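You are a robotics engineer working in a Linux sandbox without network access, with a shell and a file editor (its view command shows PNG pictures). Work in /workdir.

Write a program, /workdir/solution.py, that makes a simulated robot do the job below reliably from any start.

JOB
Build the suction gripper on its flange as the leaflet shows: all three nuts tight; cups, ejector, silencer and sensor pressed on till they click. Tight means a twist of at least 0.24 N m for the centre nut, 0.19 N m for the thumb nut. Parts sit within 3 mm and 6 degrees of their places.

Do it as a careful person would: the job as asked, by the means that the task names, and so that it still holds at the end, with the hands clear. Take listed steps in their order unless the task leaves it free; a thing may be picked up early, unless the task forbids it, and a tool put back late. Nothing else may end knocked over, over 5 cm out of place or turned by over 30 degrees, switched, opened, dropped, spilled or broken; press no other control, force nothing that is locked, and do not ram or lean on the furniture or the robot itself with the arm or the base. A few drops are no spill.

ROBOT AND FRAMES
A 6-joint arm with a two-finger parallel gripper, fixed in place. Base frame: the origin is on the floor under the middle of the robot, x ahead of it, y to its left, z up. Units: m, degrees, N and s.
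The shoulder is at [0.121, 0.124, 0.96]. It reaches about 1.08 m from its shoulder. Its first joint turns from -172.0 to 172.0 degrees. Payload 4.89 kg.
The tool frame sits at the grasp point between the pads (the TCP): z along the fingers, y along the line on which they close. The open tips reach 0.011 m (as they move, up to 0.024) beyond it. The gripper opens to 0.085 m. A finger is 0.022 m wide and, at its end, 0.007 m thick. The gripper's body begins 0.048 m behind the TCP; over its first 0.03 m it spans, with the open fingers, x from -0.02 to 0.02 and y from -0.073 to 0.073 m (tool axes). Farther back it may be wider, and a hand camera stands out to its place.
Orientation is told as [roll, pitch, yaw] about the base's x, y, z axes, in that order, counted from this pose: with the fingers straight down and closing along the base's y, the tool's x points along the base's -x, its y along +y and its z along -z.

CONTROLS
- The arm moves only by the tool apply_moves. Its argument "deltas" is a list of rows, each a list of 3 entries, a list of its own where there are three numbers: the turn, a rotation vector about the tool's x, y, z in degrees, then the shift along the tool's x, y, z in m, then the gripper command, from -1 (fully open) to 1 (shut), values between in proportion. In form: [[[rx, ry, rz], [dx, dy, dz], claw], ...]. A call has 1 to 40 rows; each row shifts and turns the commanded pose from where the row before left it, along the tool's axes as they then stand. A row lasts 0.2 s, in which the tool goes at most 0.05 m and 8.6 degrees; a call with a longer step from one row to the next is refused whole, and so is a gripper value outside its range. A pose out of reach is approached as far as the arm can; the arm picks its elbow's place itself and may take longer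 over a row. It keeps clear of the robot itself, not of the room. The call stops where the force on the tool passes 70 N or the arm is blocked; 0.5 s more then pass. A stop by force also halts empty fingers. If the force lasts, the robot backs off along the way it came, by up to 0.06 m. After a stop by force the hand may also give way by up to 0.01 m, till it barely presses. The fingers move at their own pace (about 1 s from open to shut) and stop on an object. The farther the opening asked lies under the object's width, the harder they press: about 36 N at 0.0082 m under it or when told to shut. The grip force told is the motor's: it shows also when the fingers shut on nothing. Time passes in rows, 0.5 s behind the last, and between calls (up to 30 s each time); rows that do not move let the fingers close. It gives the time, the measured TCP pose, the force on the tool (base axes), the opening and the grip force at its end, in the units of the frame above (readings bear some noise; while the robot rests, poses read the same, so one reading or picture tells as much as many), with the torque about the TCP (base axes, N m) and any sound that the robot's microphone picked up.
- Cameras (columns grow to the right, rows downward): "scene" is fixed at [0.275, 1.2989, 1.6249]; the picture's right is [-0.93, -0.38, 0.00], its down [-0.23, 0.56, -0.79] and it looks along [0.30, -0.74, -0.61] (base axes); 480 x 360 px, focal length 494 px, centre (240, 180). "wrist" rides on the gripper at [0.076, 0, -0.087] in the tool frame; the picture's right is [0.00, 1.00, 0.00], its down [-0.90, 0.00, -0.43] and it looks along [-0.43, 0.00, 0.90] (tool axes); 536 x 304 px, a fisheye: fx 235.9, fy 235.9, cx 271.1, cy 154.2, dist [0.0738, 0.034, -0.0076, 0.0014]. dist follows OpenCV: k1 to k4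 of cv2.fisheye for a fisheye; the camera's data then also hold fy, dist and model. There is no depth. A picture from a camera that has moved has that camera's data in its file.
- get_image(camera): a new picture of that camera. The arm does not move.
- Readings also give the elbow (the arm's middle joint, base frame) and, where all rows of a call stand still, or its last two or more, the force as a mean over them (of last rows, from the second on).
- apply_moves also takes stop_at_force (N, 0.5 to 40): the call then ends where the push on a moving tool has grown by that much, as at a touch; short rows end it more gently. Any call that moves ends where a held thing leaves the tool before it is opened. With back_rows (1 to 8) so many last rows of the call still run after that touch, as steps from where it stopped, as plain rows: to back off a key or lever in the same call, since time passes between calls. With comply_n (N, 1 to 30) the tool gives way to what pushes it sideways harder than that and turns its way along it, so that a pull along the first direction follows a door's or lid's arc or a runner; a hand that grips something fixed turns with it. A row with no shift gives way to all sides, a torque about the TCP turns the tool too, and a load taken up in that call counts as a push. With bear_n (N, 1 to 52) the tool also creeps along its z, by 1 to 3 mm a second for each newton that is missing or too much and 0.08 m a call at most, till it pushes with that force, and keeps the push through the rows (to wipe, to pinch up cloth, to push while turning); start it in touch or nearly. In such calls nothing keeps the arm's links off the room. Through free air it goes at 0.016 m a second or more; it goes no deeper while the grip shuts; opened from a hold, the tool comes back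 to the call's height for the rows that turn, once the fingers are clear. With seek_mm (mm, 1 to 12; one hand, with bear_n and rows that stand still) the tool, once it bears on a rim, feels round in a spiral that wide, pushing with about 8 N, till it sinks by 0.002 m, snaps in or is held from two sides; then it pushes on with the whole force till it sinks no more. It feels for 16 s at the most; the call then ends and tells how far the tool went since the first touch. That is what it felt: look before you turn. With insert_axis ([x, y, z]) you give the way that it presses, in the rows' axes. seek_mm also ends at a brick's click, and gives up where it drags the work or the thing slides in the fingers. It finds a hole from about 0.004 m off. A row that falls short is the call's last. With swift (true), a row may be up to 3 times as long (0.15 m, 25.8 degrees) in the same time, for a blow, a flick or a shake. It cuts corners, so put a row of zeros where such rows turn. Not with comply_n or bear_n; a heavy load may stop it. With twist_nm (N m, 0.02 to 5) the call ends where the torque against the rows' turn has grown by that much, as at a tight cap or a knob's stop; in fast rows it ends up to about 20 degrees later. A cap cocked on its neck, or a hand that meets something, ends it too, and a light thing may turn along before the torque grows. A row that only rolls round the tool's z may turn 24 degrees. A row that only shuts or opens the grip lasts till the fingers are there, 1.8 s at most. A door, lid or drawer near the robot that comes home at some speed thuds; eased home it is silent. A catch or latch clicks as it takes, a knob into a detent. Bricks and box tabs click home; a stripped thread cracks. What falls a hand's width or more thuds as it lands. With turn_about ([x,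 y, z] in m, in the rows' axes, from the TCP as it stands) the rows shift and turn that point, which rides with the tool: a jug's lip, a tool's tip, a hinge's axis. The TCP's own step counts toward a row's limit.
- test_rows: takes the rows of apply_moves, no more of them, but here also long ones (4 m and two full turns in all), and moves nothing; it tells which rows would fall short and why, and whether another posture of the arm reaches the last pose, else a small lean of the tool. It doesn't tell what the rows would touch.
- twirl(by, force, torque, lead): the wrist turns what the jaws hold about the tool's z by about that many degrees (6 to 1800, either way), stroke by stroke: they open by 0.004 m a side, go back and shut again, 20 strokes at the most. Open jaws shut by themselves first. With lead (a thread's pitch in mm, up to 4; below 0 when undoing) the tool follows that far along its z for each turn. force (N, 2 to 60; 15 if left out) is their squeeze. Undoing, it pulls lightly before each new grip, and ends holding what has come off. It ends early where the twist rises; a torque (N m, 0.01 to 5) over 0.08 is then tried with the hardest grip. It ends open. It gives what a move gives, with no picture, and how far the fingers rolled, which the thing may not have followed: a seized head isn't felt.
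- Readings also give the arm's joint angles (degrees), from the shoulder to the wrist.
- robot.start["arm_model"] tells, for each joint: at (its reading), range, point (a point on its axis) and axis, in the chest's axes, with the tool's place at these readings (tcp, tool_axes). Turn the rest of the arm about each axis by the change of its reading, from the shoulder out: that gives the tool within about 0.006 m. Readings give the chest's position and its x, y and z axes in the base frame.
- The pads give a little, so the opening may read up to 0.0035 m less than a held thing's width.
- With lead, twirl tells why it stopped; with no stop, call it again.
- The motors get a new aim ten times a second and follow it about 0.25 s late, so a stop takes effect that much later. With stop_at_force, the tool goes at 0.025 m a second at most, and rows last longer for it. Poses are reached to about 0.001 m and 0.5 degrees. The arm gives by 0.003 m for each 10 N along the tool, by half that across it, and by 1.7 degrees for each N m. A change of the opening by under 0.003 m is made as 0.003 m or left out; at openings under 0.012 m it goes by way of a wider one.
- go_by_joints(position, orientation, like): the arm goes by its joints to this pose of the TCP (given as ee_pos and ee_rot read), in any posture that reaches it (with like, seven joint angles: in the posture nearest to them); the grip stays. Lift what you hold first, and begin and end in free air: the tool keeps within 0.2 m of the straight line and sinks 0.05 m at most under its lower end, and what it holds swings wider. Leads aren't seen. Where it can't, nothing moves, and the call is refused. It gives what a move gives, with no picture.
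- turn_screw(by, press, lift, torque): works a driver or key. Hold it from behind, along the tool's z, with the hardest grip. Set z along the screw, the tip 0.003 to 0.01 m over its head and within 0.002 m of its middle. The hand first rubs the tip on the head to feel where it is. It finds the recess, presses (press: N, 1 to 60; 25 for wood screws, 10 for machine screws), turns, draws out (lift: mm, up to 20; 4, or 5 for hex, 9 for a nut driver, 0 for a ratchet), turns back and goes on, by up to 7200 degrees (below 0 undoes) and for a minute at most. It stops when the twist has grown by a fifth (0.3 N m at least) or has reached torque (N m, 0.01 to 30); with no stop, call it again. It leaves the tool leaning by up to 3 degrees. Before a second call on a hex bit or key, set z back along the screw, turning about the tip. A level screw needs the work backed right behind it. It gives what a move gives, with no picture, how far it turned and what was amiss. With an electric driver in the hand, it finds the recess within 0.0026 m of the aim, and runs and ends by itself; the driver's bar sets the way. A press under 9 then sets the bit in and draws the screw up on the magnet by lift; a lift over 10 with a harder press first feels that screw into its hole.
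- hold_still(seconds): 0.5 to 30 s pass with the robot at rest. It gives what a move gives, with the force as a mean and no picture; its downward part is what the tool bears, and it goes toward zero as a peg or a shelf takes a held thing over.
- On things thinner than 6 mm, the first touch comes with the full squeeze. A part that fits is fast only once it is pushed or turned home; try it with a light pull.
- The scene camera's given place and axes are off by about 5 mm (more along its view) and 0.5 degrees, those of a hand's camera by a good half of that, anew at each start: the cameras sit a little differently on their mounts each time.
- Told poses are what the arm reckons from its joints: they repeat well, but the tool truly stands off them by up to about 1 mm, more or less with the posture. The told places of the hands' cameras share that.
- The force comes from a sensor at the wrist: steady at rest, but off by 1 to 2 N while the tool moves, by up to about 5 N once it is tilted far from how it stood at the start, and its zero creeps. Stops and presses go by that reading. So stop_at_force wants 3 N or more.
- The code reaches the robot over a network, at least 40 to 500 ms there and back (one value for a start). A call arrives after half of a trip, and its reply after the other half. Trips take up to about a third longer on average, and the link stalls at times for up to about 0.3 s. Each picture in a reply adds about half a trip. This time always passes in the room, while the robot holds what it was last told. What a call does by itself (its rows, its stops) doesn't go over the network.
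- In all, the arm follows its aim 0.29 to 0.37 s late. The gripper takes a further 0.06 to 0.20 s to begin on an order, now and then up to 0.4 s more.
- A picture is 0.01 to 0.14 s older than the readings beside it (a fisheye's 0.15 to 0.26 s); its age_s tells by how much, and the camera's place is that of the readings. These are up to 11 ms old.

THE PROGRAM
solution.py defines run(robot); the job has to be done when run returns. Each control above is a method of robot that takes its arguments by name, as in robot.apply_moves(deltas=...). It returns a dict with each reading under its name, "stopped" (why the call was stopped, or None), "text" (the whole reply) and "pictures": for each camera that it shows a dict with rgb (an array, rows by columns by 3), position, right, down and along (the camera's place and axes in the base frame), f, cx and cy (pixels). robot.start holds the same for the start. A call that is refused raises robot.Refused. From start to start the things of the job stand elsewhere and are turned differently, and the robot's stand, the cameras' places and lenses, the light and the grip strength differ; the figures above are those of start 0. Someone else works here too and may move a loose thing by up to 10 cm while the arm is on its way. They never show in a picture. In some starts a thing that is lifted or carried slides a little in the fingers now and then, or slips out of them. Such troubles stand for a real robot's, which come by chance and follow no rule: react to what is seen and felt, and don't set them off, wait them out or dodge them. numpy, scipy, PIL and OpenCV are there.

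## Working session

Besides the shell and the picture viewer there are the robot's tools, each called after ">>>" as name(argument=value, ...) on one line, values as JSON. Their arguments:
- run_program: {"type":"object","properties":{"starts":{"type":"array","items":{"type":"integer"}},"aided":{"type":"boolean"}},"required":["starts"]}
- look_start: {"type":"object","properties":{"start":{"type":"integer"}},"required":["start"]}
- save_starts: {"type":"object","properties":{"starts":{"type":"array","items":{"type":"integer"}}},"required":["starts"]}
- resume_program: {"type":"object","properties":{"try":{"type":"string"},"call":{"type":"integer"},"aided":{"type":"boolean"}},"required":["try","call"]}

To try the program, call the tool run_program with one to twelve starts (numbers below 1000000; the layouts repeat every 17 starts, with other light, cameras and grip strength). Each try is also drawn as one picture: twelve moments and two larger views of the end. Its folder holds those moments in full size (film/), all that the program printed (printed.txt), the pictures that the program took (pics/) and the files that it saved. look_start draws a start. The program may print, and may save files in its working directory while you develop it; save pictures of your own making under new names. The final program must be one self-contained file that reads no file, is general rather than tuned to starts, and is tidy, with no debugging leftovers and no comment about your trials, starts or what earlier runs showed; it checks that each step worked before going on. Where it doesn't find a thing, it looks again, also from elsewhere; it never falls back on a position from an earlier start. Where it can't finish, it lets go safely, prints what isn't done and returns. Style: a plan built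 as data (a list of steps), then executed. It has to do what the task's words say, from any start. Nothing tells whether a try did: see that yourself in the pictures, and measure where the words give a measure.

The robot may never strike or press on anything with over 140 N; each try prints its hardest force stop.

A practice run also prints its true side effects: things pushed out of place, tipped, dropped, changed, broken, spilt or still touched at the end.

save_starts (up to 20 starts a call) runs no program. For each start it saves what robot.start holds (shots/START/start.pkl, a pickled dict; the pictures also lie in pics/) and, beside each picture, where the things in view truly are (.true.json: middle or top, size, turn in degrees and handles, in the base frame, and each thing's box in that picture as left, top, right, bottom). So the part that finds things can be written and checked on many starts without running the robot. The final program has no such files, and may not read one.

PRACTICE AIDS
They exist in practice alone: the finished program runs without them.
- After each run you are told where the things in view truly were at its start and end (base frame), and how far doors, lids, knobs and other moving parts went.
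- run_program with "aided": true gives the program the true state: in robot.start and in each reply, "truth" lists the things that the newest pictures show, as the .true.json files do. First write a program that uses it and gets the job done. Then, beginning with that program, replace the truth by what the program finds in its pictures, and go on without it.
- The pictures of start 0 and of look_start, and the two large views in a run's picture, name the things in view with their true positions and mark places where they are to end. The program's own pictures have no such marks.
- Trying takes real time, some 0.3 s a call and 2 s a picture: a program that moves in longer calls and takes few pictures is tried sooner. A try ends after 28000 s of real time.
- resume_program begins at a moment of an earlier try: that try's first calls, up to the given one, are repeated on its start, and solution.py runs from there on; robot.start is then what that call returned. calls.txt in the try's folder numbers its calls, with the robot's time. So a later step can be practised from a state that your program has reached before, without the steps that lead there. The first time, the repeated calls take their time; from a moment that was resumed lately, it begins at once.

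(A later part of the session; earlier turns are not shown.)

>>> run_program(starts=[90,91,92,93,94,95,96,97])

```text
start 90: the program ran to its end; ended at 1486 s after 492 calls; force stops 0; side effects: none; picture: runs/028_start90/film.png
truly, at the start (base frame, m): dowel pin middle [0.196, -0.675, 0.754], turned -53.0 degrees; gripper beam middle [0.57, -0.63, 0.757], turned -134.0 degrees; cross arm middle [0.603, -0.184, 0.762], turned -25.0 degrees; spacer sleeve middle [0.416, -0.431, 0.752], turned -65.0 degrees; spacer sleeve middle [0.697, -0.151, 0.752], turned -116.0 degrees; cross arm middle [0.675, -0.453, 0.762], turned 49.0 degrees; spacer sleeve middle [0.571, -0.371, 0.752], turned 171.0 degrees; spacer sleeve middle [0.864, -0.304, 0.752], turned -17.0 degrees; centre nut middle [0.64, -0.263, 0.751], turned 142.0 degrees; thumb nut middle [0.403, -0.378, 0.748], turned 76.0 degrees; suction cup middle [0.38, -0.6, 0.753], turned -52.0 degrees; suction cup middle [0.44, -0.789, 0.753], turned -177.0 degrees; thumb nut middle [0.739, -0.432, 0.748], turned -10.0 degrees; suction cup middle [0.26, -0.783, 0.753], turned -129.0 degrees; suction cup middle [0.258, -0.573, 0.753], turned -42.0 degrees; vacuum ejector middle [0.326, -0.528, 0.757], turned -91.0 degrees
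truly, at the end (base frame, m): gripper beam middle [0.474, -0.494, 0.801], turned -135.0 degrees; cross arm middle [0.399, -0.568, 0.817], turned 45.0 degrees; spacer sleeve middle [0.583, -0.455, 0.819], turned -65.0 degrees; spacer sleeve middle [0.434, -0.604, 0.819], turned -137.0 degrees; cross arm middle [0.548, -0.42, 0.817], turned 45.0 degrees; spacer sleeve middle [0.513, -0.385, 0.819], turned 81.0 degrees; spacer sleeve middle [0.365, -0.533, 0.819], turned -25.0 degrees; centre nut middle [0.474, -0.495, 0.811], turned 118.0 degrees; thumb nut middle [0.549, -0.42, 0.815], turned 64.0 degrees; suction cup middle [0.513, -0.385, 0.844], turned -29.0 degrees; suction cup middle [0.435, -0.604, 0.844], turned -149.0 degrees; thumb nut middle [0.399, -0.568, 0.815], turned -53.0 degrees; suction cup middle [0.364, -0.533, 0.844], turned -89.0 degrees; suction cup middle [0.583, -0.455, 0.844], turned -3.0 degrees; vacuum ejector middle [0.431, -0.536, 0.817], turned -135.0 degrees; silencer middle [0.431, -0.536, 0.84], turned 16.0 degrees
silencer: the silencer slipped out of the fingers
The gripper is built.

start 91: the program ran to its end; ended at 1587 s after 525 calls; force stops 0; side effects: none; picture: runs/028_start91/film.png
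truly, at the start (base frame, m): gripper beam middle [0.785, 0.326, 0.757], turned -86.0 degrees; cross arm middle [0.665, 0.519, 0.762], turned -12.0 degrees; spacer sleeve middle [0.632, 0.426, 0.752], turned -61.0 degrees; spacer sleeve middle [0.507, 0.346, 0.752], turned 82.0 degrees; cross arm middle [0.757, 0.6, 0.762], turned -15.0 degrees; spacer sleeve middle [0.515, 0.401, 0.752], turned -8.0 degrees; spacer sleeve middle [0.798, 0.723, 0.752], turned 147.0 degrees; centre nut middle [0.588, 0.712, 0.751], turned -129.0 degrees; thumb nut middle [0.577, 0.523, 0.748], turned -23.0 degrees; suction cup middle [0.516, 0.193, 0.753], turned -132.0 degrees; suction cup middle [0.586, 0.093, 0.753], turned -126.0 degrees; thumb nut middle [0.58, 0.446, 0.748], turned 94.0 degrees; suction cup middle [0.574, 0.025, 0.753], turned 139.0 degrees; suction cup middle [0.648, 0.028, 0.753], turned 30.0 degrees; vacuum ejector middle [0.854, 0.3, 0.757], turned 70.0 degrees; silencer middle [0.86, 0.168, 0.752], turned -105.0 degrees
truly, at the end (base frame, m): gripper beam middle [0.636, 0.336, 0.801], turned -89.0 degrees; cross arm middle [0.635, 0.442, 0.817], turned -89.0 degrees; spacer sleeve middle [0.687, 0.232, 0.819], turned -92.0 degrees; spacer sleeve middle [0.685, 0.442, 0.819], turned 60.0 degrees; cross arm middle [0.637, 0.231, 0.817], turned -89.0 degrees; spacer sleeve middle [0.585, 0.441, 0.819], turned -34.0 degrees; spacer sleeve middle [0.587, 0.231, 0.819], turned 101.0 degrees; centre nut middle [0.635, 0.335, 0.811], turned 178.0 degrees; thumb nut middle [0.635, 0.441, 0.815], turned -117.0 degrees; suction cup middle [0.685, 0.442, 0.844], turned -151.0 degrees; suction cup middle [0.585, 0.441, 0.844], turned 98.0 degrees; thumb nut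 middle [0.637, 0.231, 0.815], turned 36.0 degrees; suction cup middle [0.587, 0.231, 0.844], turned 152.0 degrees; suction cup middle [0.687, 0.232, 0.844], turned 41.0 degrees; vacuum ejector middle [0.637, 0.276, 0.817], turned 92.0 degrees; silencer middle [0.637, 0.276, 0.84], turned -106.0 degrees
The gripper is built.

start 92: the program ran to its end; ended at 1405 s after 490 calls; force stops 0; side effects: none; picture: runs/028_start92/film.png
truly, at the start (base frame, m): dowel pin middle [0.567, -0.505, 0.754], turned -150.0 degrees; dowel pin middle [0.6, -0.347, 0.754], turned -25.0 degrees; gripper beam middle [0.827, -0.174, 0.757], turned -90.0 degrees; cross arm middle [0.679, 0.141, 0.762], turned -3.0 degrees; spacer sleeve middle [0.767, -0.197, 0.752], turned 162.0 degrees; spacer sleeve middle [0.638, -0.029, 0.752], turned -157.0 degrees; cross arm middle [0.513, 0.04, 0.762], turned -172.0 degrees; spacer sleeve middle [0.783, -0.068, 0.752], turned 74.0 degrees; spacer sleeve middle [0.872, 0.155, 0.752], turned 127.0 degrees; centre nut middle [0.578, 0.164, 0.751], turned 97.0 degrees; thumb nut middle [0.576, 0.021, 0.748], turned 147.0 degrees; suction cup middle [0.503, -0.221, 0.753], turned -28.0 degrees; suction cup middle [0.517, -0.308, 0.753], turned -173.0 degrees; thumb nut middle [0.464, -0.149, 0.748], turned 175.0 degrees; suction cup middle [0.749, -0.262, 0.753], turned -37.0 degrees; suction cup middle [0.577, -0.441, 0.753], turned -159.0 degrees
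truly, at the end (base frame, m): gripper beam middle [0.635, -0.166, 0.801], turned -90.0 degrees; cross arm middle [0.636, -0.271, 0.817], turned -90.0 degrees; spacer sleeve middle [0.684, -0.061, 0.819], turned 159.0 degrees; spacer sleeve middle [0.686, -0.271, 0.819], turned -136.0 degrees; cross arm middle [0.635, -0.061, 0.817], turned -90.0 degrees; spacer sleeve middle [0.585, -0.062, 0.819], turned 106.0 degrees; spacer sleeve middle [0.586, -0.271, 0.819], turned 158.0 degrees; centre nut middle [0.635, -0.166, 0.811], turned 68.0 degrees; thumb nut middle [0.636, -0.271, 0.815], turned 180.0 degrees; suction cup middle [0.685, -0.061, 0.844], turned 14.0 degrees; suction cup middle [0.585, -0.062, 0.844], turned 162.0 degrees; thumb nut middle [0.635, -0.061, 0.815], turned 173.0 degrees; suction cup middle [0.686, -0.271, 0.844], turned 6.0 degrees; suction cup middle [0.586, -0.271, 0.844], turned -107.0 degrees; vacuum ejector middle [0.636, -0.226, 0.817], turned 90.0 degrees; silencer middle [0.636, -0.226, 0.84], turned -159.0 degrees
left cross arm: the cross arm slipped out of the fingers
right cross arm: the cross arm slipped out of the fingers
The gripper is built.

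start 93: the program ran to its end; ended at 1735 s after 574 calls; force stops 0; side effects: none; picture: runs/028_start93/film.png
truly, at the start (base frame, m): dowel pin middle [0.429, 0.108, 0.754], turned 164.0 degrees; dowel pin middle [0.684, 0.246, 0.754], turned -31.0 degrees; gripper beam middle [0.729, 0.222, 0.757], turned -90.0 degrees; cross arm middle [0.622, 0.511, 0.762], turned 91.0 degrees; spacer sleeve middle [0.488, 0.31, 0.752], turned 10.0 degrees; spacer sleeve middle [0.56, 0.321, 0.752], turned -54.0 degrees; cross arm middle [0.639, 0.39, 0.762], turned 76.0 degrees; spacer sleeve middle [0.649, 0.462, 0.752], turned -95.0 degrees; spacer sleeve middle [0.82, 0.502, 0.752], turned -113.0 degrees; centre nut middle [0.66, 0.092, 0.751], turned 34.0 degrees; thumb nut middle [0.514, 0.471, 0.748], turned 154.0 degrees; suction cup middle [0.582, 0.074, 0.753], turned -90.0 degrees; suction cup middle [0.518, 0.125, 0.753], turned 115.0 degrees; thumb nut middle [0.539, 0.569, 0.748], turned -162.0 degrees; suction cup middle [0.784, 0.0, 0.753], turned 94.0 degrees; suction cup middle [0.485, 0.253, 0.753], turned 148.0 degrees
truly, at the end (base frame, m): gripper beam middle [0.584, 0.235, 0.801], turned -90.0 degrees; cross arm middle [0.583, 0.13, 0.817], turned 89.0 degrees; spacer sleeve middle [0.636, 0.34, 0.819], turned 121.0 degrees; spacer sleeve middle [0.536, 0.34, 0.819], turned -112.0 degrees; cross arm middle [0.585, 0.34, 0.817], turned 91.0 degrees; spacer sleeve middle [0.633, 0.129, 0.819], turned -122.0 degrees; spacer sleeve middle [0.533, 0.13, 0.819], turned -139.0 degrees; centre nut middle [0.585, 0.236, 0.811], turned 6.0 degrees; thumb nut middle [0.585, 0.34, 0.815], turned 68.0 degrees; suction cup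 middle [0.633, 0.13, 0.844], turned -10.0 degrees; suction cup middle [0.535, 0.339, 0.844], turned 122.0 degrees; thumb nut middle [0.583, 0.13, 0.815], turned -54.0 degrees; suction cup middle [0.533, 0.131, 0.844], turned 103.0 degrees; suction cup middle [0.635, 0.34, 0.844], turned 132.0 degrees; vacuum ejector middle [0.584, 0.175, 0.817], turned 89.0 degrees; silencer middle [0.584, 0.175, 0.84], turned 100.0 degrees
beam: the sleeve slipped out of the fingers
right thumb nut: the thumb nut slipped out of the fingers
The gripper is built.

start 94: the program ran to its end; ended at 1453 s after 460 calls; force stops 0; side effects: none; picture: runs/028_start94/film.png
truly, at the start (base frame, m): dowel pin middle [0.782, -0.026, 0.754], turned -170.0 degrees; dowel pin middle [0.544, -0.051, 0.754], turned -101.0 degrees; gripper beam middle [0.717, 0.479, 0.757], turned -92.0 degrees; cross arm middle [0.519, 0.664, 0.762], turned -13.0 degrees; spacer sleeve middle [0.451, 0.465, 0.752], turned -7.0 degrees; spacer sleeve middle [0.575, 0.532, 0.752], turned 20.0 degrees; cross arm middle [0.691, 0.705, 0.762], turned 55.0 degrees; spacer sleeve middle [0.486, 0.372, 0.752], turned 10.0 degrees; spacer sleeve middle [0.422, 0.582, 0.752], turned -155.0 degrees; centre nut middle [0.636, 0.504, 0.751], turned -31.0 degrees; thumb nut middle [0.433, 0.384, 0.748], turned 153.0 degrees; suction cup middle [0.651, 0.437, 0.753], turned -46.0 degrees; suction cup middle [0.429, 0.144, 0.753], turned 120.0 degrees; thumb nut middle [0.494, 0.486, 0.748], turned -96.0 degrees; suction cup middle [0.491, -0.045, 0.753], turned 142.0 degrees; suction cup middle [0.877, 0.14, 0.753], turned -9.0 degrees
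truly, at the end (base frame, m): gripper beam middle [0.585, 0.334, 0.801], turned -90.0 degrees; cross arm middle [0.584, 0.439, 0.817], turned -90.0 degrees; spacer sleeve middle [0.534, 0.439, 0.819], turned -44.0 degrees; spacer sleeve middle [0.636, 0.23, 0.819], turned -20.0 degrees; cross arm middle [0.586, 0.23, 0.817], turned 90.0 degrees; spacer sleeve middle [0.634, 0.439, 0.819], turned -25.0 degrees; spacer sleeve middle [0.536, 0.23, 0.819], turned 157.0 degrees; centre nut middle [0.584, 0.335, 0.811], turned -86.0 degrees; thumb nut middle [0.585, 0.439, 0.815], turned 81.0 degrees; suction cup middle [0.634, 0.439, 0.844], turned -90.0 degrees; suction cup middle [0.534, 0.438, 0.844], turned 119.0 degrees; thumb nut middle [0.585, 0.229, 0.815], turned 83.0 degrees; suction cup middle [0.536, 0.229, 0.844], turned 165.0 degrees; suction cup middle [0.636, 0.23, 0.844], turned 5.0 degrees; vacuum ejector middle [0.585, 0.274, 0.817], turned 90.0 degrees; silencer middle [0.585, 0.274, 0.84], turned -127.0 degrees
The gripper is built.

start 95: the program ran to its end; ended at 1350 s after 471 calls; force stops 0; side effects: none; picture: runs/028_start95/film.png
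truly, at the start (base frame, m): dowel pin middle [0.589, 0.221, 0.754], turned 170.0 degrees; gripper beam middle [0.813, 0.291, 0.757], turned 85.0 degrees; cross arm middle [0.732, 0.452, 0.762], turned 96.0 degrees; spacer sleeve middle [0.576, 0.456, 0.752], turned 135.0 degrees; spacer sleeve middle [0.716, 0.543, 0.752], turned 17.0 degrees; cross arm middle [0.479, 0.586, 0.762], turned 170.0 degrees; spacer sleeve middle [0.696, 0.724, 0.752], turned 13.0 degrees; spacer sleeve middle [0.654, 0.551, 0.752], turned 21.0 degrees; centre nut middle [0.507, 0.464, 0.751], turned -86.0 degrees; thumb nut middle [0.619, 0.503, 0.748], turned -61.0 degrees; suction cup middle [0.675, 0.04, 0.753], turned 6.0 degrees; suction cup middle [0.477, 0.353, 0.753], turned 160.0 degrees; thumb nut middle [0.533, 0.375, 0.748], turned 26.0 degrees; suction cup middle [0.746, 0.255, 0.753], turned -144.0 degrees; suction cup middle [0.56, 0.002, 0.753], turned -118.0 degrees; vacuum ejector middle [0.624, 0.425, 0.757], turned 27.0 degrees
truly, at the end (base frame, m): gripper beam middle [0.635, 0.334, 0.801], turned -90.0 degrees; cross arm middle [0.634, 0.439, 0.817], turned 90.0 degrees; spacer sleeve middle [0.684, 0.439, 0.819], turned 84.0 degrees; spacer sleeve middle [0.684, 0.23, 0.819], turned -20.0 degrees; cross arm middle [0.635, 0.229, 0.817], turned 90.0 degrees; spacer sleeve middle [0.585, 0.229, 0.819], turned -23.0 degrees; spacer sleeve middle [0.585, 0.439, 0.819], turned -13.0 degrees; centre nut middle [0.635, 0.335, 0.811], turned -134.0 degrees; thumb nut middle [0.635, 0.229, 0.815], turned 173.0 degrees; suction cup middle [0.685, 0.23, 0.844], turned 15.0 degrees; suction cup middle [0.684, 0.439, 0.844], turned 134.0 degrees; thumb nut middle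 [0.634, 0.439, 0.815], turned -8.0 degrees; suction cup middle [0.584, 0.439, 0.844], turned -156.0 degrees; suction cup middle [0.585, 0.229, 0.844], turned -102.0 degrees; vacuum ejector middle [0.635, 0.274, 0.817], turned 90.0 degrees; silencer middle [0.635, 0.274, 0.84], turned -44.0 degrees
The gripper is built.

start 96: the program ran to its end; ended at 1308 s after 443 calls; force stops 0; side effects: none; picture: runs/028_start96/film.png
truly, at the start (base frame, m): dowel pin middle [0.639, 0.197, 0.754], turned 160.0 degrees; dowel pin middle [0.602, 0.012, 0.754], turned 107.0 degrees; gripper beam middle [0.69, 0.307, 0.757], turned -93.0 degrees; cross arm middle [0.566, 0.58, 0.762], turned -41.0 degrees; spacer sleeve middle [0.462, 0.618, 0.752], turned 169.0 degrees; spacer sleeve middle [0.571, 0.468, 0.752], turned -114.0 degrees; cross arm middle [0.808, 0.283, 0.762], turned 167.0 degrees; spacer sleeve middle [0.54, 0.388, 0.752], turned 99.0 degrees; spacer sleeve middle [0.603, 0.408, 0.752], turned -141.0 degrees; centre nut middle [0.594, 0.116, 0.751], turned -113.0 degrees; thumb nut middle [0.792, 0.605, 0.748], turned 72.0 degrees; suction cup middle [0.566, 0.186, 0.753], turned 127.0 degrees; suction cup middle [0.46, 0.231, 0.753], turned -39.0 degrees; thumb nut middle [0.46, 0.35, 0.748], turned -112.0 degrees; suction cup middle [0.466, 0.035, 0.753], turned -177.0 degrees; suction cup middle [0.489, 0.175, 0.753], turned -77.0 degrees
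truly, at the end (base frame, m): gripper beam middle [0.585, 0.285, 0.801], turned -91.0 degrees; cross arm middle [0.583, 0.18, 0.817], turned -91.0 degrees; spacer sleeve middle [0.533, 0.181, 0.819], turned 121.0 degrees; spacer sleeve middle [0.636, 0.388, 0.819], turned 156.0 degrees; cross arm middle [0.587, 0.39, 0.817], turned 89.0 degrees; spacer sleeve middle [0.537, 0.391, 0.819], turned 75.0 degrees; spacer sleeve middle [0.632, 0.179, 0.819], turned -172.0 degrees; centre nut middle [0.585, 0.285, 0.811], turned -90.0 degrees; thumb nut middle [0.583, 0.18, 0.815], turned -2.0 degrees; suction cup middle [0.633, 0.179, 0.844], turned 151.0 degrees; suction cup middle [0.637, 0.389, 0.844], turned -53.0 degrees; thumb nut middle [0.587, 0.39, 0.815], turned -170.0 degrees; suction cup middle [0.533, 0.181, 0.844], turned -164.0 degrees; suction cup middle [0.537, 0.391, 0.844], turned -83.0 degrees; vacuum ejector middle [0.584, 0.225, 0.817], turned 90.0 degrees; silencer middle [0.584, 0.225, 0.84], turned 86.0 degrees
The gripper is built.

start 97: the program ran to its end; ended at 1480 s after 460 calls; force stops 0; side effects: none; picture: runs/028_start97/film.png
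truly, at the start (base frame, m): dowel pin middle [0.849, 0.06, 0.754], turned -129.0 degrees; dowel pin middle [0.725, 0.163, 0.754], turned -5.0 degrees; gripper beam middle [0.803, 0.254, 0.757], turned -91.0 degrees; cross arm middle [0.65, 0.476, 0.762], turned 180.0 degrees; spacer sleeve middle [0.64, 0.177, 0.752], turned -97.0 degrees; spacer sleeve middle [0.798, 0.437, 0.752], turned -32.0 degrees; cross arm middle [0.608, 0.619, 0.762], turned 51.0 degrees; spacer sleeve middle [0.753, 0.537, 0.752], turned 76.0 degrees; spacer sleeve middle [0.895, 0.538, 0.752], turned -128.0 degrees; centre nut middle [0.492, 0.566, 0.751], turned 31.0 degrees; thumb nut middle [0.71, 0.389, 0.748], turned 90.0 degrees; suction cup middle [0.509, 0.376, 0.753], turned 66.0 degrees; suction cup middle [0.696, 0.105, 0.753], turned 34.0 degrees; thumb nut middle [0.526, 0.445, 0.748], turned 29.0 degrees; suction cup middle [0.856, 0.149, 0.753], turned -168.0 degrees; suction cup middle [0.615, 0.096, 0.753], turned -147.0 degrees
truly, at the end (base frame, m): gripper beam middle [0.634, 0.285, 0.801], turned -89.0 degrees; cross arm middle [0.633, 0.39, 0.817], turned 90.0 degrees; spacer sleeve middle [0.583, 0.39, 0.819], turned -104.0 degrees; spacer sleeve middle [0.682, 0.39, 0.819], turned -55.0 degrees; cross arm middle [0.636, 0.181, 0.817], turned 91.0 degrees; spacer sleeve middle [0.686, 0.182, 0.819], turned 47.0 degrees; spacer sleeve middle [0.586, 0.18, 0.819], turned -155.0 degrees; centre nut middle [0.634, 0.285, 0.811], turned -34.0 degrees; thumb nut middle [0.636, 0.18, 0.815], turned 39.0 degrees; suction cup middle [0.683, 0.39, 0.844], turned 56.0 degrees; suction cup middle [0.686, 0.182, 0.844], turned 82.0 degrees; thumb nut middle [0.633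, 0.39, 0.815], turned -96.0 degrees; suction cup middle [0.586, 0.18, 0.844], turned -168.0 degrees; suction cup middle [0.583, 0.391, 0.844], turned 157.0 degrees; vacuum ejector middle [0.635, 0.225, 0.817], turned -90.0 degrees; silencer middle [0.635, 0.225, 0.84], turned 46.0 degrees
The gripper is built.
```

```bash
cd /workdir; cat > dev/ends.py <<'E'
import sys,glob,cv2,numpy as np
ims=[]
for d in sorted(glob.glob(f'/workdir/runs/{sys.argv[1]}_start*')):
    f=sorted(glob.glob(d+'/pics/*wrist.png'))
    im=cv2.imread(d+'/film.png')[615:985,640:1280].copy()
    cv2.putText(im,d.split('_')[-1],(30,350),0,.7,(0,255,255),2); ims.append(im)
ims+=[ims[0]*0]*(-len(ims)%3)
cv2.imwrite('/workdir/tmp/a.png',np.vstack([np.hstack(ims[i:i+3]) for i in range(0,len(ims),3)]))
E
python dev/ends.py 028; ls runs/028_start90 runs/028_start90/film | head -50
```

```text
runs/028_start90:
calls.txt
film
film.png
pics
printed.txt
solution.py

runs/028_start90/film:
00_0s.png
01_31s.png
02_67s.png
03_91s.png
04_147s.png
05_207s.png
06_355s.png
07_569s.png
08_947s.png
09_1108s.png
10_1297s.png
11_1486s.png
```

View /workdir/tmp/a.png

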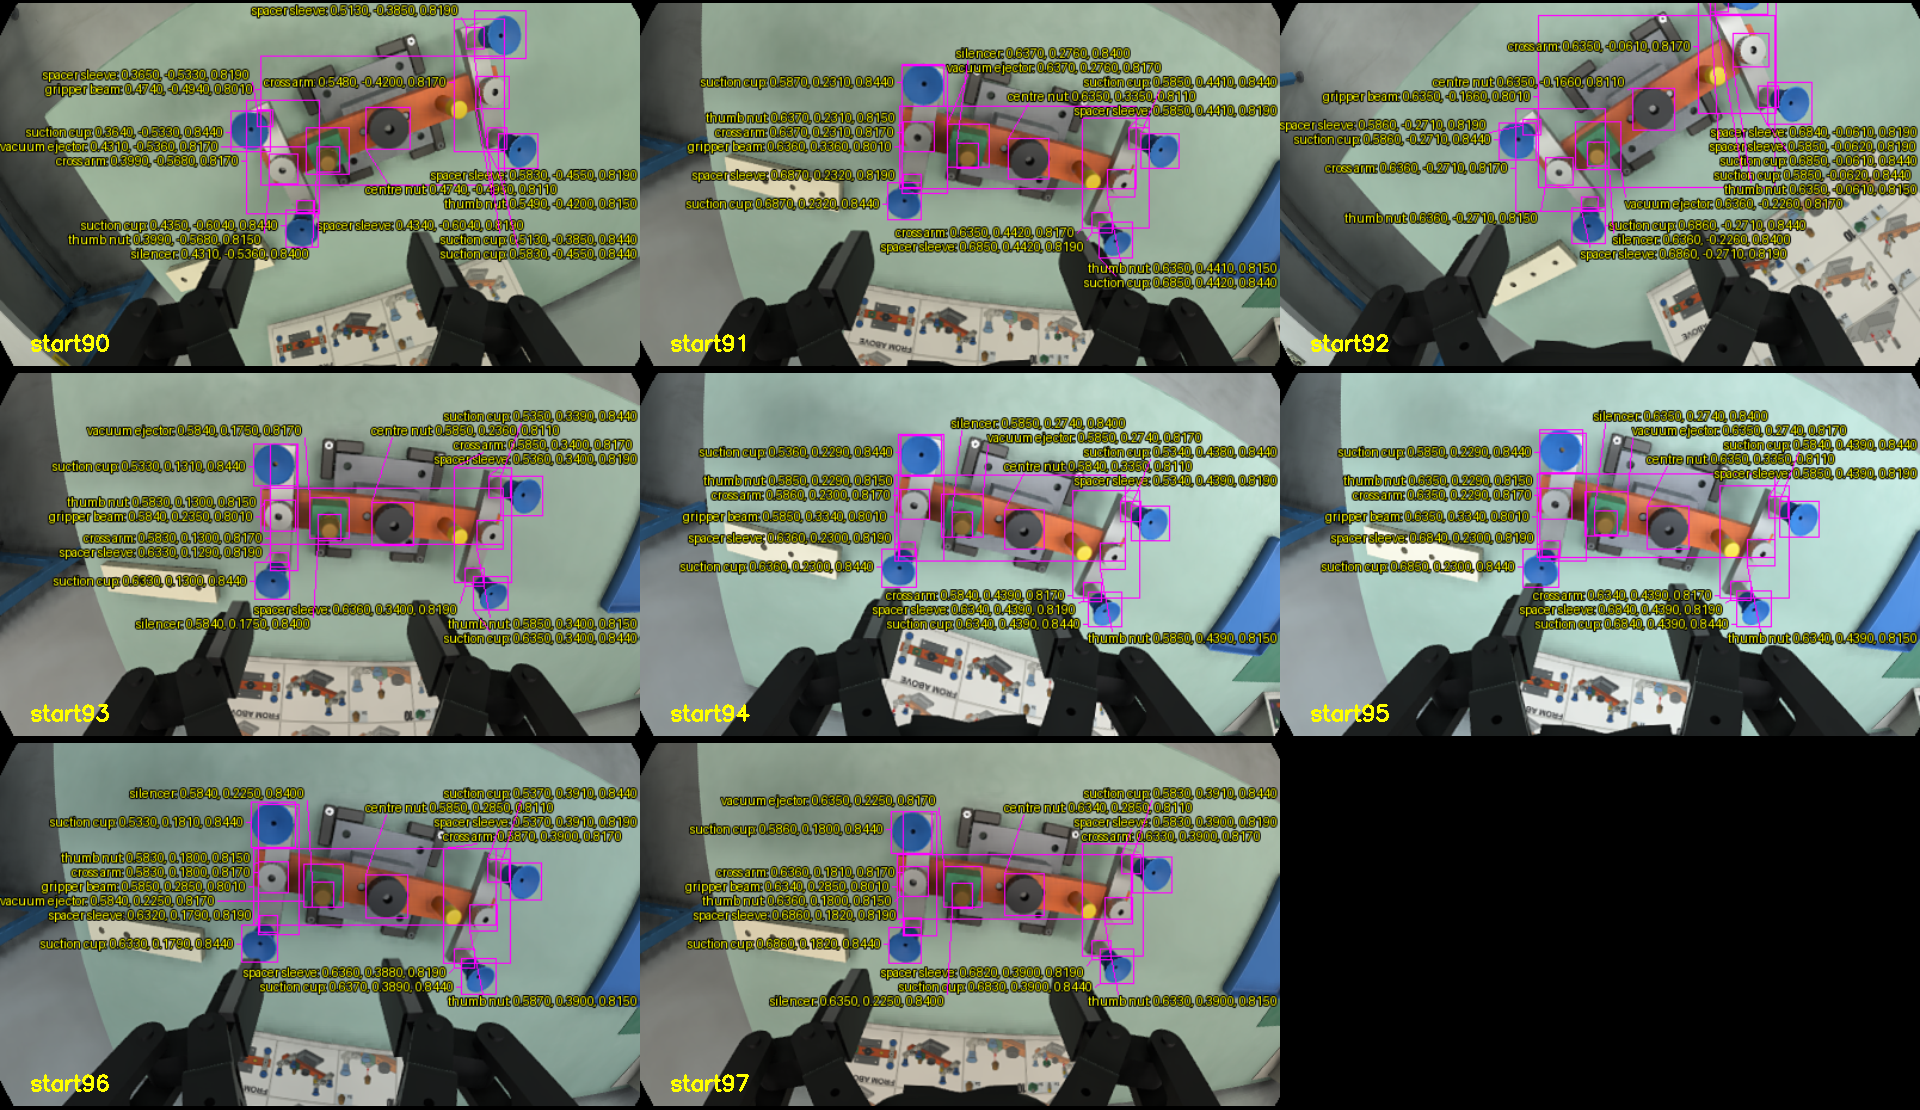

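>>> run_program(starts=[98,99,117,118,119,120,121,122,123])

```text
start 98: the program ran to its end; ended at 1366 s after 468 calls; force stops 0; side effects: none; picture: runs/029_start98/film.png
truly, at the start (base frame, m): dowel pin middle [0.786, 0.195, 0.754], turned 32.0 degrees; dowel pin middle [0.568, -0.062, 0.754], turned 34.0 degrees; gripper beam middle [0.845, 0.216, 0.757], turned 84.0 degrees; cross arm middle [0.72, 0.492, 0.762], turned -105.0 degrees; spacer sleeve middle [0.652, 0.323, 0.752], turned 117.0 degrees; spacer sleeve middle [0.821, 0.392, 0.752], turned 79.0 degrees; cross arm middle [0.55, 0.402, 0.762], turned -85.0 degrees; spacer sleeve middle [0.595, 0.32, 0.752], turned 12.0 degrees; spacer sleeve middle [0.607, 0.494, 0.752], turned 10.0 degrees; centre nut middle [0.866, 0.573, 0.751], turned 86.0 degrees; thumb nut middle [0.682, 0.424, 0.748], turned -72.0 degrees; suction cup middle [0.892, 0.036, 0.753], turned -90.0 degrees; suction cup middle [0.693, 0.118, 0.753], turned -174.0 degrees; thumb nut middle [0.626, 0.055, 0.748], turned -90.0 degrees; suction cup middle [0.693, -0.054, 0.753], turned 131.0 degrees; suction cup middle [0.565, 0.053, 0.753], turned 39.0 degrees
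truly, at the end (base frame, m): gripper beam middle [0.684, 0.235, 0.801], turned -91.0 degrees; cross arm middle [0.684, 0.13, 0.817], turned -90.0 degrees; spacer sleeve middle [0.636, 0.34, 0.819], turned 40.0 degrees; spacer sleeve middle [0.634, 0.13, 0.819], turned 56.0 degrees; cross arm middle [0.685, 0.34, 0.817], turned -90.0 degrees; spacer sleeve middle [0.735, 0.339, 0.819], turned 9.0 degrees; spacer sleeve middle [0.733, 0.13, 0.819], turned -22.0 degrees; centre nut middle [0.685, 0.235, 0.811], turned 46.0 degrees; thumb nut middle [0.685, 0.34, 0.815], turned 173.0 degrees; suction cup middle [0.734, 0.13, 0.844], turned -82.0 degrees; suction cup middle [0.635, 0.34, 0.844], turned -177.0 degrees; thumb nut middle [0.683, 0.13, 0.815], turned -52.0 degrees; suction cup middle [0.634, 0.13, 0.844], turned 148.0 degrees; suction cup middle [0.735, 0.34, 0.844], turned 48.0 degrees; vacuum ejector middle [0.684, 0.175, 0.817], turned 91.0 degrees; silencer middle [0.684, 0.175, 0.84], turned 47.0 degrees
near left sleeve: the sleeve was not between the fingers
The gripper is built.

start 99: the program ran to its end; ended at 1453 s after 504 calls; force stops 0; side effects: none; picture: runs/029_start99/film.png
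truly, at the start (base frame, m): dowel pin middle [0.648, 0.115, 0.754], turned 161.0 degrees; dowel pin middle [0.599, 0.057, 0.754], turned -63.0 degrees; gripper beam middle [0.677, 0.264, 0.757], turned -98.0 degrees; cross arm middle [0.725, 0.482, 0.762], turned -11.0 degrees; spacer sleeve middle [0.409, 0.331, 0.752], turned -31.0 degrees; spacer sleeve middle [0.468, 0.385, 0.752], turned -14.0 degrees; cross arm middle [0.756, 0.604, 0.762], turned 86.0 degrees; spacer sleeve middle [0.535, 0.584, 0.752], turned -79.0 degrees; spacer sleeve middle [0.478, 0.488, 0.752], turned -63.0 degrees; centre nut middle [0.61, 0.449, 0.751], turned -20.0 degrees; thumb nut middle [0.57, 0.506, 0.748], turned 94.0 degrees; suction cup middle [0.577, 0.136, 0.753], turned -138.0 degrees; suction cup middle [0.586, -0.042, 0.753], turned -142.0 degrees; thumb nut middle [0.444, 0.574, 0.748], turned -162.0 degrees; suction cup middle [0.411, 0.084, 0.753], turned -176.0 degrees; suction cup middle [0.436, 0.254, 0.753], turned 131.0 degrees
truly, at the end (base frame, m): gripper beam middle [0.535, 0.284, 0.801], turned -90.0 degrees; cross arm middle [0.536, 0.389, 0.817], turned -90.0 degrees; spacer sleeve middle [0.585, 0.389, 0.819], turned -59.0 degrees; spacer sleeve middle [0.584, 0.179, 0.819], turned -55.0 degrees; cross arm middle [0.534, 0.179, 0.817], turned 90.0 degrees; spacer sleeve middle [0.484, 0.179, 0.819], turned -117.0 degrees; spacer sleeve middle [0.485, 0.389, 0.819], turned -101.0 degrees; centre nut middle [0.535, 0.284, 0.811], turned -82.0 degrees; thumb nut middle [0.535, 0.389, 0.815], turned 41.0 degrees; suction cup middle [0.486, 0.389, 0.844], turned -146.0 degrees; suction cup middle [0.484, 0.18, 0.844], turned -138.0 degrees; thumb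 nut middle [0.534, 0.179, 0.815], turned -43.0 degrees; suction cup middle [0.584, 0.179, 0.844], turned -168.0 degrees; suction cup middle [0.586, 0.389, 0.844], turned 129.0 degrees; vacuum ejector middle [0.535, 0.224, 0.817], turned 89.0 degrees; silencer middle [0.535, 0.224, 0.84], turned 139.0 degrees
right thumb nut: the thumb nut slipped out of the fingers
The gripper is built.

start 117: the program ran to its end; ended at 1442 s after 484 calls; force stops 0; side effects: none; picture: runs/029_start117/film.png
truly, at the start (base frame, m): dowel pin middle [0.559, 0.036, 0.754], turned -115.0 degrees; dowel pin middle [0.548, -0.095, 0.754], turned 37.0 degrees; gripper beam middle [0.73, 0.278, 0.757], turned 93.0 degrees; cross arm middle [0.637, 0.578, 0.762], turned 156.0 degrees; spacer sleeve middle [0.524, 0.529, 0.752], turned -114.0 degrees; spacer sleeve middle [0.555, 0.482, 0.752], turned -21.0 degrees; cross arm middle [0.848, 0.609, 0.762], turned 122.0 degrees; spacer sleeve middle [0.603, 0.67, 0.752], turned 125.0 degrees; spacer sleeve middle [0.632, 0.37, 0.752], turned -127.0 degrees; centre nut middle [0.486, 0.409, 0.751], turned 120.0 degrees; thumb nut middle [0.685, 0.472, 0.748], turned 71.0 degrees; suction cup middle [0.477, 0.227, 0.753], turned -50.0 degrees; suction cup middle [0.902, -0.008, 0.753], turned -94.0 degrees; thumb nut middle [0.557, 0.372, 0.748], turned -66.0 degrees; suction cup middle [0.468, 0.077, 0.753], turned 88.0 degrees; suction cup middle [0.54, 0.106, 0.753], turned -33.0 degrees
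truly, at the end (base frame, m): gripper beam middle [0.634, 0.285, 0.801], turned -89.0 degrees; cross arm middle [0.632, 0.391, 0.817], turned 91.0 degrees; spacer sleeve middle [0.685, 0.18, 0.819], turned -153.0 degrees; spacer sleeve middle [0.682, 0.391, 0.819], turned -53.0 degrees; cross arm middle [0.635, 0.18, 0.817], turned 91.0 degrees; spacer sleeve middle [0.585, 0.179, 0.819], turned 83.0 degrees; spacer sleeve middle [0.582, 0.391, 0.819], turned -176.0 degrees; centre nut middle [0.634, 0.286, 0.811], turned 61.0 degrees; thumb nut middle [0.635, 0.18, 0.815], turned -8.0 degrees; suction cup middle [0.682, 0.391, 0.844], turned -60.0 degrees; suction cup middle [0.585, 0.179, 0.844], turned -82.0 degrees; thumb nut middle [0.633, 0.39, 0.815], turned -53.0 degrees; suction cup middle [0.685, 0.18, 0.844], turned 98.0 degrees; suction cup middle [0.582, 0.39, 0.844], turned -74.0 degrees; vacuum ejector middle [0.634, 0.225, 0.817], turned 91.0 degrees; silencer middle [0.634, 0.225, 0.84], turned -23.0 degrees
The gripper is built.

start 118: the program ran to its end; ended at 1811 s after 727 calls; force stops 0; side effects: none; picture: runs/029_start118/film.png
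truly, at the start (base frame, m): gripper beam middle [0.749, 0.369, 0.757], turned -95.0 degrees; cross arm middle [0.591, 0.532, 0.762], turned 28.0 degrees; spacer sleeve middle [0.6, 0.631, 0.752], turned -25.0 degrees; spacer sleeve middle [0.436, 0.363, 0.752], turned 162.0 degrees; cross arm middle [0.85, 0.554, 0.762], turned -69.0 degrees; spacer sleeve middle [0.524, 0.622, 0.752], turned 129.0 degrees; spacer sleeve middle [0.531, 0.366, 0.752], turned 158.0 degrees; centre nut middle [0.49, 0.512, 0.751], turned 28.0 degrees; thumb nut middle [0.63, 0.195, 0.748], turned 152.0 degrees; suction cup middle [0.428, -0.082, 0.753], turned 171.0 degrees; suction cup middle [0.466, 0.105, 0.753], turned 83.0 degrees; thumb nut middle [0.484, 0.578, 0.748], turned 117.0 degrees; suction cup middle [0.813, -0.03, 0.753], turned -59.0 degrees; suction cup middle [0.522, 0.056, 0.753], turned 159.0 degrees; vacuum ejector middle [0.456, 0.278, 0.757], turned 79.0 degrees; silencer middle [0.564, 0.109, 0.752], turned 180.0 degrees
truly, at the end (base frame, m): gripper beam middle [0.584, 0.285, 0.801], turned -90.0 degrees; cross arm middle [0.585, 0.39, 0.817], turned -90.0 degrees; spacer sleeve middle [0.535, 0.181, 0.819], turned -67.0 degrees; spacer sleeve middle [0.634, 0.39, 0.819], turned 134.0 degrees; cross arm middle [0.584, 0.18, 0.817], turned -90.0 degrees; spacer sleeve middle [0.634, 0.18, 0.819], turned 84.0 degrees; spacer sleeve middle [0.535, 0.389, 0.819], turned 76.0 degrees; centre nut middle [0.584, 0.286, 0.811], turned -2.0 degrees; thumb nut middle [0.584, 0.39, 0.815], turned 37.0 degrees; suction cup middle [0.534, 0.18, 0.844], turned -157.0 degrees; suction cup middle [0.535, 0.39, 0.844], turned 148.0 degrees; thumb nut middle [0.584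, 0.18, 0.815], turned 18.0 degrees; suction cup middle [0.634, 0.18, 0.844], turned -49.0 degrees; suction cup middle [0.635, 0.39, 0.844], turned 170.0 degrees; vacuum ejector middle [0.584, 0.225, 0.817], turned 91.0 degrees; silencer middle [0.584, 0.225, 0.84], turned 63.0 degrees
left pin: the pin slipped out of the fingers
centre nut: the centre nut slipped out of the fingers
left thumb nut: the thumb nut slipped out of the fingers
left thumb nut: the thumb nut slipped out of the fingers
far left cup: the cup slipped out of the fingers
The gripper is built.

start 119: the program ran to its end; ended at 1459 s after 484 calls; force stops 0; side effects: none; picture: runs/029_start119/film.png
truly, at the start (base frame, m): gripper beam middle [0.83, 0.388, 0.757], turned -71.0 degrees; cross arm middle [0.794, 0.658, 0.762], turned -95.0 degrees; spacer sleeve middle [0.636, 0.681, 0.752], turned -73.0 degrees; spacer sleeve middle [0.705, 0.558, 0.752], turned 95.0 degrees; cross arm middle [0.609, 0.462, 0.762], turned 13.0 degrees; spacer sleeve middle [0.52, 0.364, 0.752], turned -28.0 degrees; spacer sleeve middle [0.945, 0.51, 0.752], turned -142.0 degrees; centre nut middle [0.531, 0.548, 0.751], turned -157.0 degrees; thumb nut middle [0.686, 0.459, 0.748], turned -33.0 degrees; suction cup middle [0.674, -0.073, 0.753], turned 176.0 degrees; suction cup middle [0.638, 0.0, 0.753], turned 65.0 degrees; thumb nut middle [0.805, 0.553, 0.748], turned -9.0 degrees; suction cup middle [0.592, 0.357, 0.753], turned -13.0 degrees; suction cup middle [0.558, 0.303, 0.753], turned -173.0 degrees; vacuum ejector middle [0.644, 0.062, 0.757], turned 135.0 degrees; silencer middle [0.623, -0.097, 0.752], turned 149.0 degrees
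truly, at the end (base frame, m): gripper beam middle [0.685, 0.286, 0.801], turned -90.0 degrees; cross arm middle [0.684, 0.181, 0.817], turned -90.0 degrees; spacer sleeve middle [0.635, 0.181, 0.819], turned -113.0 degrees; spacer sleeve middle [0.635, 0.39, 0.819], turned 67.0 degrees; cross arm middle [0.685, 0.39, 0.817], turned -90.0 degrees; spacer sleeve middle [0.735, 0.39, 0.819], turned -56.0 degrees; spacer sleeve middle [0.734, 0.181, 0.819], turned -161.0 degrees; centre nut middle [0.686, 0.285, 0.811], turned 136.0 degrees; thumb nut middle [0.685, 0.391, 0.815], turned -141.0 degrees; suction cup middle [0.634, 0.181, 0.844], turned -165.0 degrees; suction cup middle [0.734, 0.181, 0.844], turned 80.0 degrees; thumb nut middle [0.685, 0.181, 0.815], turned -67.0 degrees; suction cup middle [0.635, 0.391, 0.844], turned -24.0 degrees; suction cup middle [0.735, 0.39, 0.844], turned 169.0 degrees; vacuum ejector middle [0.685, 0.226, 0.817], turned -89.0 degrees; silencer middle [0.685, 0.226, 0.84], turned 174.0 degrees
The gripper is built.

start 120: the program ran to its end; ended at 1392 s after 474 calls; force stops 0; side effects: none; picture: runs/029_start120/film.png
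truly, at the start (base frame, m): gripper beam middle [0.74, 0.377, 0.757], turned 92.0 degrees; cross arm middle [0.595, 0.464, 0.762], turned -96.0 degrees; spacer sleeve middle [0.679, 0.37, 0.752], turned -117.0 degrees; spacer sleeve middle [0.561, 0.387, 0.752], turned -66.0 degrees; cross arm middle [0.741, 0.567, 0.762], turned -109.0 degrees; spacer sleeve middle [0.502, 0.398, 0.752], turned -89.0 degrees; spacer sleeve middle [0.451, 0.557, 0.752], turned -30.0 degrees; centre nut middle [0.577, 0.663, 0.751], turned -35.0 degrees; thumb nut middle [0.485, 0.633, 0.748], turned -121.0 degrees; suction cup middle [0.508, 0.333, 0.753], turned 120.0 degrees; suction cup middle [0.508, -0.028, 0.753], turned -74.0 degrees; thumb nut middle [0.483, 0.491, 0.748], turned 102.0 degrees; suction cup middle [0.506, 0.085, 0.753], turned 3.0 degrees; suction cup middle [0.611, 0.169, 0.753], turned 16.0 degrees; vacuum ejector middle [0.589, -0.064, 0.757], turned -104.0 degrees; silencer middle [0.561, 0.082, 0.752], turned -169.0 degrees
truly, at the end (base frame, m): gripper beam middle [0.634, 0.285, 0.801], turned -90.0 degrees; cross arm middle [0.634, 0.39, 0.817], turned -90.0 degrees; spacer sleeve middle [0.683, 0.18, 0.819], turned 156.0 degrees; spacer sleeve middle [0.684, 0.389, 0.819], turned -98.0 degrees; cross arm middle [0.633, 0.179, 0.817], turned -90.0 degrees; spacer sleeve middle [0.585, 0.39, 0.819], turned -88.0 degrees; spacer sleeve middle [0.584, 0.179, 0.819], turned -73.0 degrees; centre nut middle [0.634, 0.285, 0.811], turned -91.0 degrees; thumb nut middle [0.633, 0.18, 0.815], turned 179.0 degrees; suction cup middle [0.684, 0.39, 0.844], turned 98.0 degrees; suction cup middle [0.583, 0.179, 0.844], turned -53.0 degrees; thumb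 nut middle [0.634, 0.39, 0.815], turned 38.0 degrees; suction cup middle [0.683, 0.179, 0.844], turned 10.0 degrees; suction cup middle [0.584, 0.39, 0.844], turned 9.0 degrees; vacuum ejector middle [0.633, 0.225, 0.817], turned 89.0 degrees; silencer middle [0.633, 0.225, 0.84], turned -164.0 degrees
sensor: the sensor slipped out of the fingers
The gripper is built.

start 121: the program ran to its end; ended at 1419 s after 477 calls; force stops 0; side effects: none; picture: runs/029_start121/film.png
truly, at the start (base frame, m): dowel pin middle [0.512, 0.073, 0.754], turned -97.0 degrees; dowel pin middle [0.476, 0.157, 0.754], turned 74.0 degrees; gripper beam middle [0.729, 0.209, 0.757], turned -100.0 degrees; cross arm middle [0.713, 0.433, 0.762], turned 64.0 degrees; spacer sleeve middle [0.71, 0.647, 0.752], turned -81.0 degrees; spacer sleeve middle [0.514, 0.45, 0.752], turned 162.0 degrees; cross arm middle [0.804, 0.524, 0.762], turned 85.0 degrees; spacer sleeve middle [0.676, 0.583, 0.752], turned -70.0 degrees; spacer sleeve middle [0.447, 0.323, 0.752], turned 11.0 degrees; centre nut middle [0.447, 0.47, 0.751], turned 167.0 degrees; thumb nut middle [0.594, 0.332, 0.748], turned 71.0 degrees; suction cup middle [0.789, -0.006, 0.753], turned -112.0 degrees; suction cup middle [0.798, 0.048, 0.753], turned -75.0 degrees; thumb nut middle [0.588, 0.392, 0.748], turned 110.0 degrees; suction cup middle [0.469, -0.156, 0.753], turned 83.0 degrees; suction cup middle [0.444, -0.02, 0.753], turned -117.0 degrees
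truly, at the end (base frame, m): gripper beam middle [0.584, 0.235, 0.801], turned -91.0 degrees; cross arm middle [0.585, 0.339, 0.817], turned 89.0 degrees; spacer sleeve middle [0.533, 0.13, 0.819], turned -113.0 degrees; spacer sleeve middle [0.534, 0.34, 0.819], turned 129.0 degrees; cross arm middle [0.583, 0.13, 0.817], turned 90.0 degrees; spacer sleeve middle [0.633, 0.13, 0.819], turned -106.0 degrees; spacer sleeve middle [0.634, 0.339, 0.819], turned -14.0 degrees; centre nut middle [0.585, 0.235, 0.811], turned 88.0 degrees; thumb nut middle [0.583, 0.13, 0.815], turned 64.0 degrees; suction cup middle [0.633, 0.13, 0.844], turned -101.0 degrees; suction cup middle [0.635, 0.338, 0.844], turned -68.0 degrees; thumb nut middle [0.585, 0.34, 0.815], turned -5.0 degrees; suction cup middle [0.533, 0.131, 0.844], turned 137.0 degrees; suction cup middle [0.535, 0.34, 0.844], turned -94.0 degrees; vacuum ejector middle [0.584, 0.175, 0.817], turned 90.0 degrees; silencer middle [0.584, 0.175, 0.84], turned 174.0 degrees
silencer: the silencer slipped out of the fingers
The gripper is built.

start 122: the program ran to its end; ended at 1471 s after 445 calls; force stops 0; side effects: none; picture: runs/029_start122/film.png
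truly, at the start (base frame, m): dowel pin middle [0.535, 0.126, 0.754], turned -169.0 degrees; dowel pin middle [0.646, 0.178, 0.754], turned 72.0 degrees; gripper beam middle [0.451, 0.26, 0.757], turned 96.0 degrees; cross arm middle [0.77, 0.326, 0.762], turned -81.0 degrees; spacer sleeve middle [0.622, 0.385, 0.752], turned 119.0 degrees; spacer sleeve middle [0.573, 0.49, 0.752], turned -177.0 degrees; cross arm middle [0.686, 0.631, 0.762], turned 103.0 degrees; spacer sleeve middle [0.717, 0.556, 0.752], turned -116.0 degrees; spacer sleeve middle [0.524, 0.421, 0.752], turned -22.0 degrees; centre nut middle [0.581, 0.442, 0.751], turned 120.0 degrees; thumb nut middle [0.441, 0.454, 0.748], turned 81.0 degrees; suction cup middle [0.766, 0.246, 0.753], turned 19.0 degrees; suction cup middle [0.853, 0.006, 0.753], turned -113.0 degrees; thumb nut middle [0.431, 0.724, 0.748], turned 160.0 degrees; suction cup middle [0.637, -0.087, 0.753], turned -150.0 degrees; suction cup middle [0.622, 0.117, 0.753], turned -168.0 degrees
truly, at the end (base frame, m): gripper beam middle [0.584, 0.284, 0.801], turned -90.0 degrees; cross arm middle [0.583, 0.389, 0.817], turned -90.0 degrees; spacer sleeve middle [0.534, 0.389, 0.819], turned 109.0 degrees; spacer sleeve middle [0.633, 0.389, 0.819], turned 153.0 degrees; cross arm middle [0.584, 0.179, 0.817], turned 90.0 degrees; spacer sleeve middle [0.534, 0.18, 0.819], turned -148.0 degrees; spacer sleeve middle [0.633, 0.179, 0.819], turned -63.0 degrees; centre nut middle [0.584, 0.284, 0.811], turned 6.0 degrees; thumb nut middle [0.584, 0.389, 0.815], turned 14.0 degrees; suction cup middle [0.633, 0.389, 0.844], turned 10.0 degrees; suction cup middle [0.534, 0.179, 0.844], turned -104.0 degrees; thumb nut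 middle [0.584, 0.179, 0.815], turned 82.0 degrees; suction cup middle [0.634, 0.179, 0.844], turned -128.0 degrees; suction cup middle [0.533, 0.389, 0.844], turned -164.0 degrees; vacuum ejector middle [0.584, 0.224, 0.817], turned -89.0 degrees; silencer middle [0.584, 0.224, 0.84], turned -56.0 degrees
The gripper is built.

start 123: the program ran to its end; ended at 1848 s after 673 calls; force stops 0; side effects: none; picture: runs/029_start123/film.png
truly, at the start (base frame, m): dowel pin middle [0.575, 0.506, 0.754], turned -118.0 degrees; dowel pin middle [0.771, 0.034, 0.754], turned -40.0 degrees; gripper beam middle [0.759, 0.414, 0.757], turned -72.0 degrees; cross arm middle [0.758, 0.77, 0.762], turned -132.0 degrees; spacer sleeve middle [0.445, 0.479, 0.752], turned -1.0 degrees; spacer sleeve middle [0.47, 0.366, 0.752], turned -146.0 degrees; cross arm middle [0.715, 0.619, 0.762], turned 134.0 degrees; spacer sleeve middle [0.519, 0.593, 0.752], turned -89.0 degrees; spacer sleeve middle [0.563, 0.643, 0.752], turned 44.0 degrees; centre nut middle [0.553, 0.703, 0.751], turned -148.0 degrees; thumb nut middle [0.466, 0.689, 0.748], turned -105.0 degrees; suction cup middle [0.562, 0.089, 0.753], turned -159.0 degrees; suction cup middle [0.646, 0.186, 0.753], turned -82.0 degrees; thumb nut middle [0.627, 0.473, 0.748], turned -131.0 degrees; suction cup middle [0.662, 0.286, 0.753], turned -117.0 degrees; suction cup middle [0.479, 0.006, 0.753], turned -88.0 degrees
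truly, at the end (base frame, m): gripper beam middle [0.585, 0.384, 0.801], turned -89.0 degrees; cross arm middle [0.587, 0.279, 0.817], turned -89.0 degrees; spacer sleeve middle [0.533, 0.487, 0.819], turned -23.0 degrees; spacer sleeve middle [0.633, 0.489, 0.819], turned -172.0 degrees; cross arm middle [0.583, 0.488, 0.817], turned 91.0 degrees; spacer sleeve middle [0.636, 0.28, 0.819], turned -131.0 degrees; spacer sleeve middle [0.537, 0.279, 0.819], turned 2.0 degrees; centre nut middle [0.585, 0.384, 0.811], turned 143.0 degrees; thumb nut middle [0.587, 0.279, 0.815], turned 173.0 degrees; suction cup middle [0.637, 0.28, 0.844], turned -152.0 degrees; suction cup middle [0.633, 0.489, 0.844], turned -82.0 degrees; thumb nut middle [0.584, 0.489, 0.815], turned 110.0 degrees; suction cup middle [0.533, 0.487, 0.844], turned -71.0 degrees; suction cup middle [0.537, 0.278, 0.844], turned -129.0 degrees; vacuum ejector middle [0.586, 0.324, 0.817], turned 90.0 degrees; silencer middle [0.586, 0.324, 0.84], turned 93.0 degrees
beam: the beam slipped out of the fingers
beam: the beam slipped out of the fingers
near right cup: the cup slipped out of the fingers
The gripper is built.
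```

```bash
cd /workdir; python dev/ends.py 029; cat runs/02[89]_start*/printed.txt | sed 's/.*: the [a-z ]* \(slipped\|was not\)/\1/' | sort | uniq -c; grep -l slipped runs/02[89]_start*/printed.txt | wc -l; md5sum solution.py runs/029_start123/solution.py runs/028_start90/solution.py; grep -n "#" solution.py | grep -v -- "# ----"
```

```text
     17 The gripper is built.
     16 slipped out of the fingers
      1 was not between the fingers
8
4da4965305b00f7b98f981427371f3d0  solution.py
4da4965305b00f7b98f981427371f3d0  runs/029_start123/solution.py
4da4965305b00f7b98f981427371f3d0  runs/028_start90/solution.py
446:# Per paint: log red/green and log blue/green against the bench, the tolerance, and the range of log brightness.
791:    leaning: bool = True    # whether it also serves for fingers that lean
797:    paint: str              # the colour that tells it in pictures
798:    top: float              # the height of the face on which it is felt
799:    fallen: list            # how it can rest besides upright
800:    grips: list             # where to hold it; the first is the one to mount it with
801:    straddle: float = 0.0   # the opening at which the finger tips pass a stud that stands out of that face
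802:    period: float = 360.0   # the turn after which it is the same
803:    alike: tuple = ()       # turns after which it looks nearly the same
804:    ends: tuple = (0,)      # turns about a level axis after which it is the same
830:# The support that a new find needs, at first and as a last resort, and that of a part where it was seen before.
1095:# How far the fingers lean, and how far off the middle of the pads the part then comes.
1097:# The costs of a grasp that nearly touches something else, and of one that is not to be tried.
1206:    # Ways
1273:    # Grasps
1373:    # Setting down
1666:    entry: float            # the height over its seat at which it first meets its mate
1667:    finish: str = "lower"   # or "screw", "press"
1668:    torque: float = 0.0     # the least twist that counts as tight, N m
1891:SEATED = 2.2            # the most that a part's top may stand off its due height
1892:ASTRAY = 7.0            # how far beside its seat a part may be when it finds a hole
1961:    # Getting a part
2022:    # Mounting it
2079:    # Checking it
```

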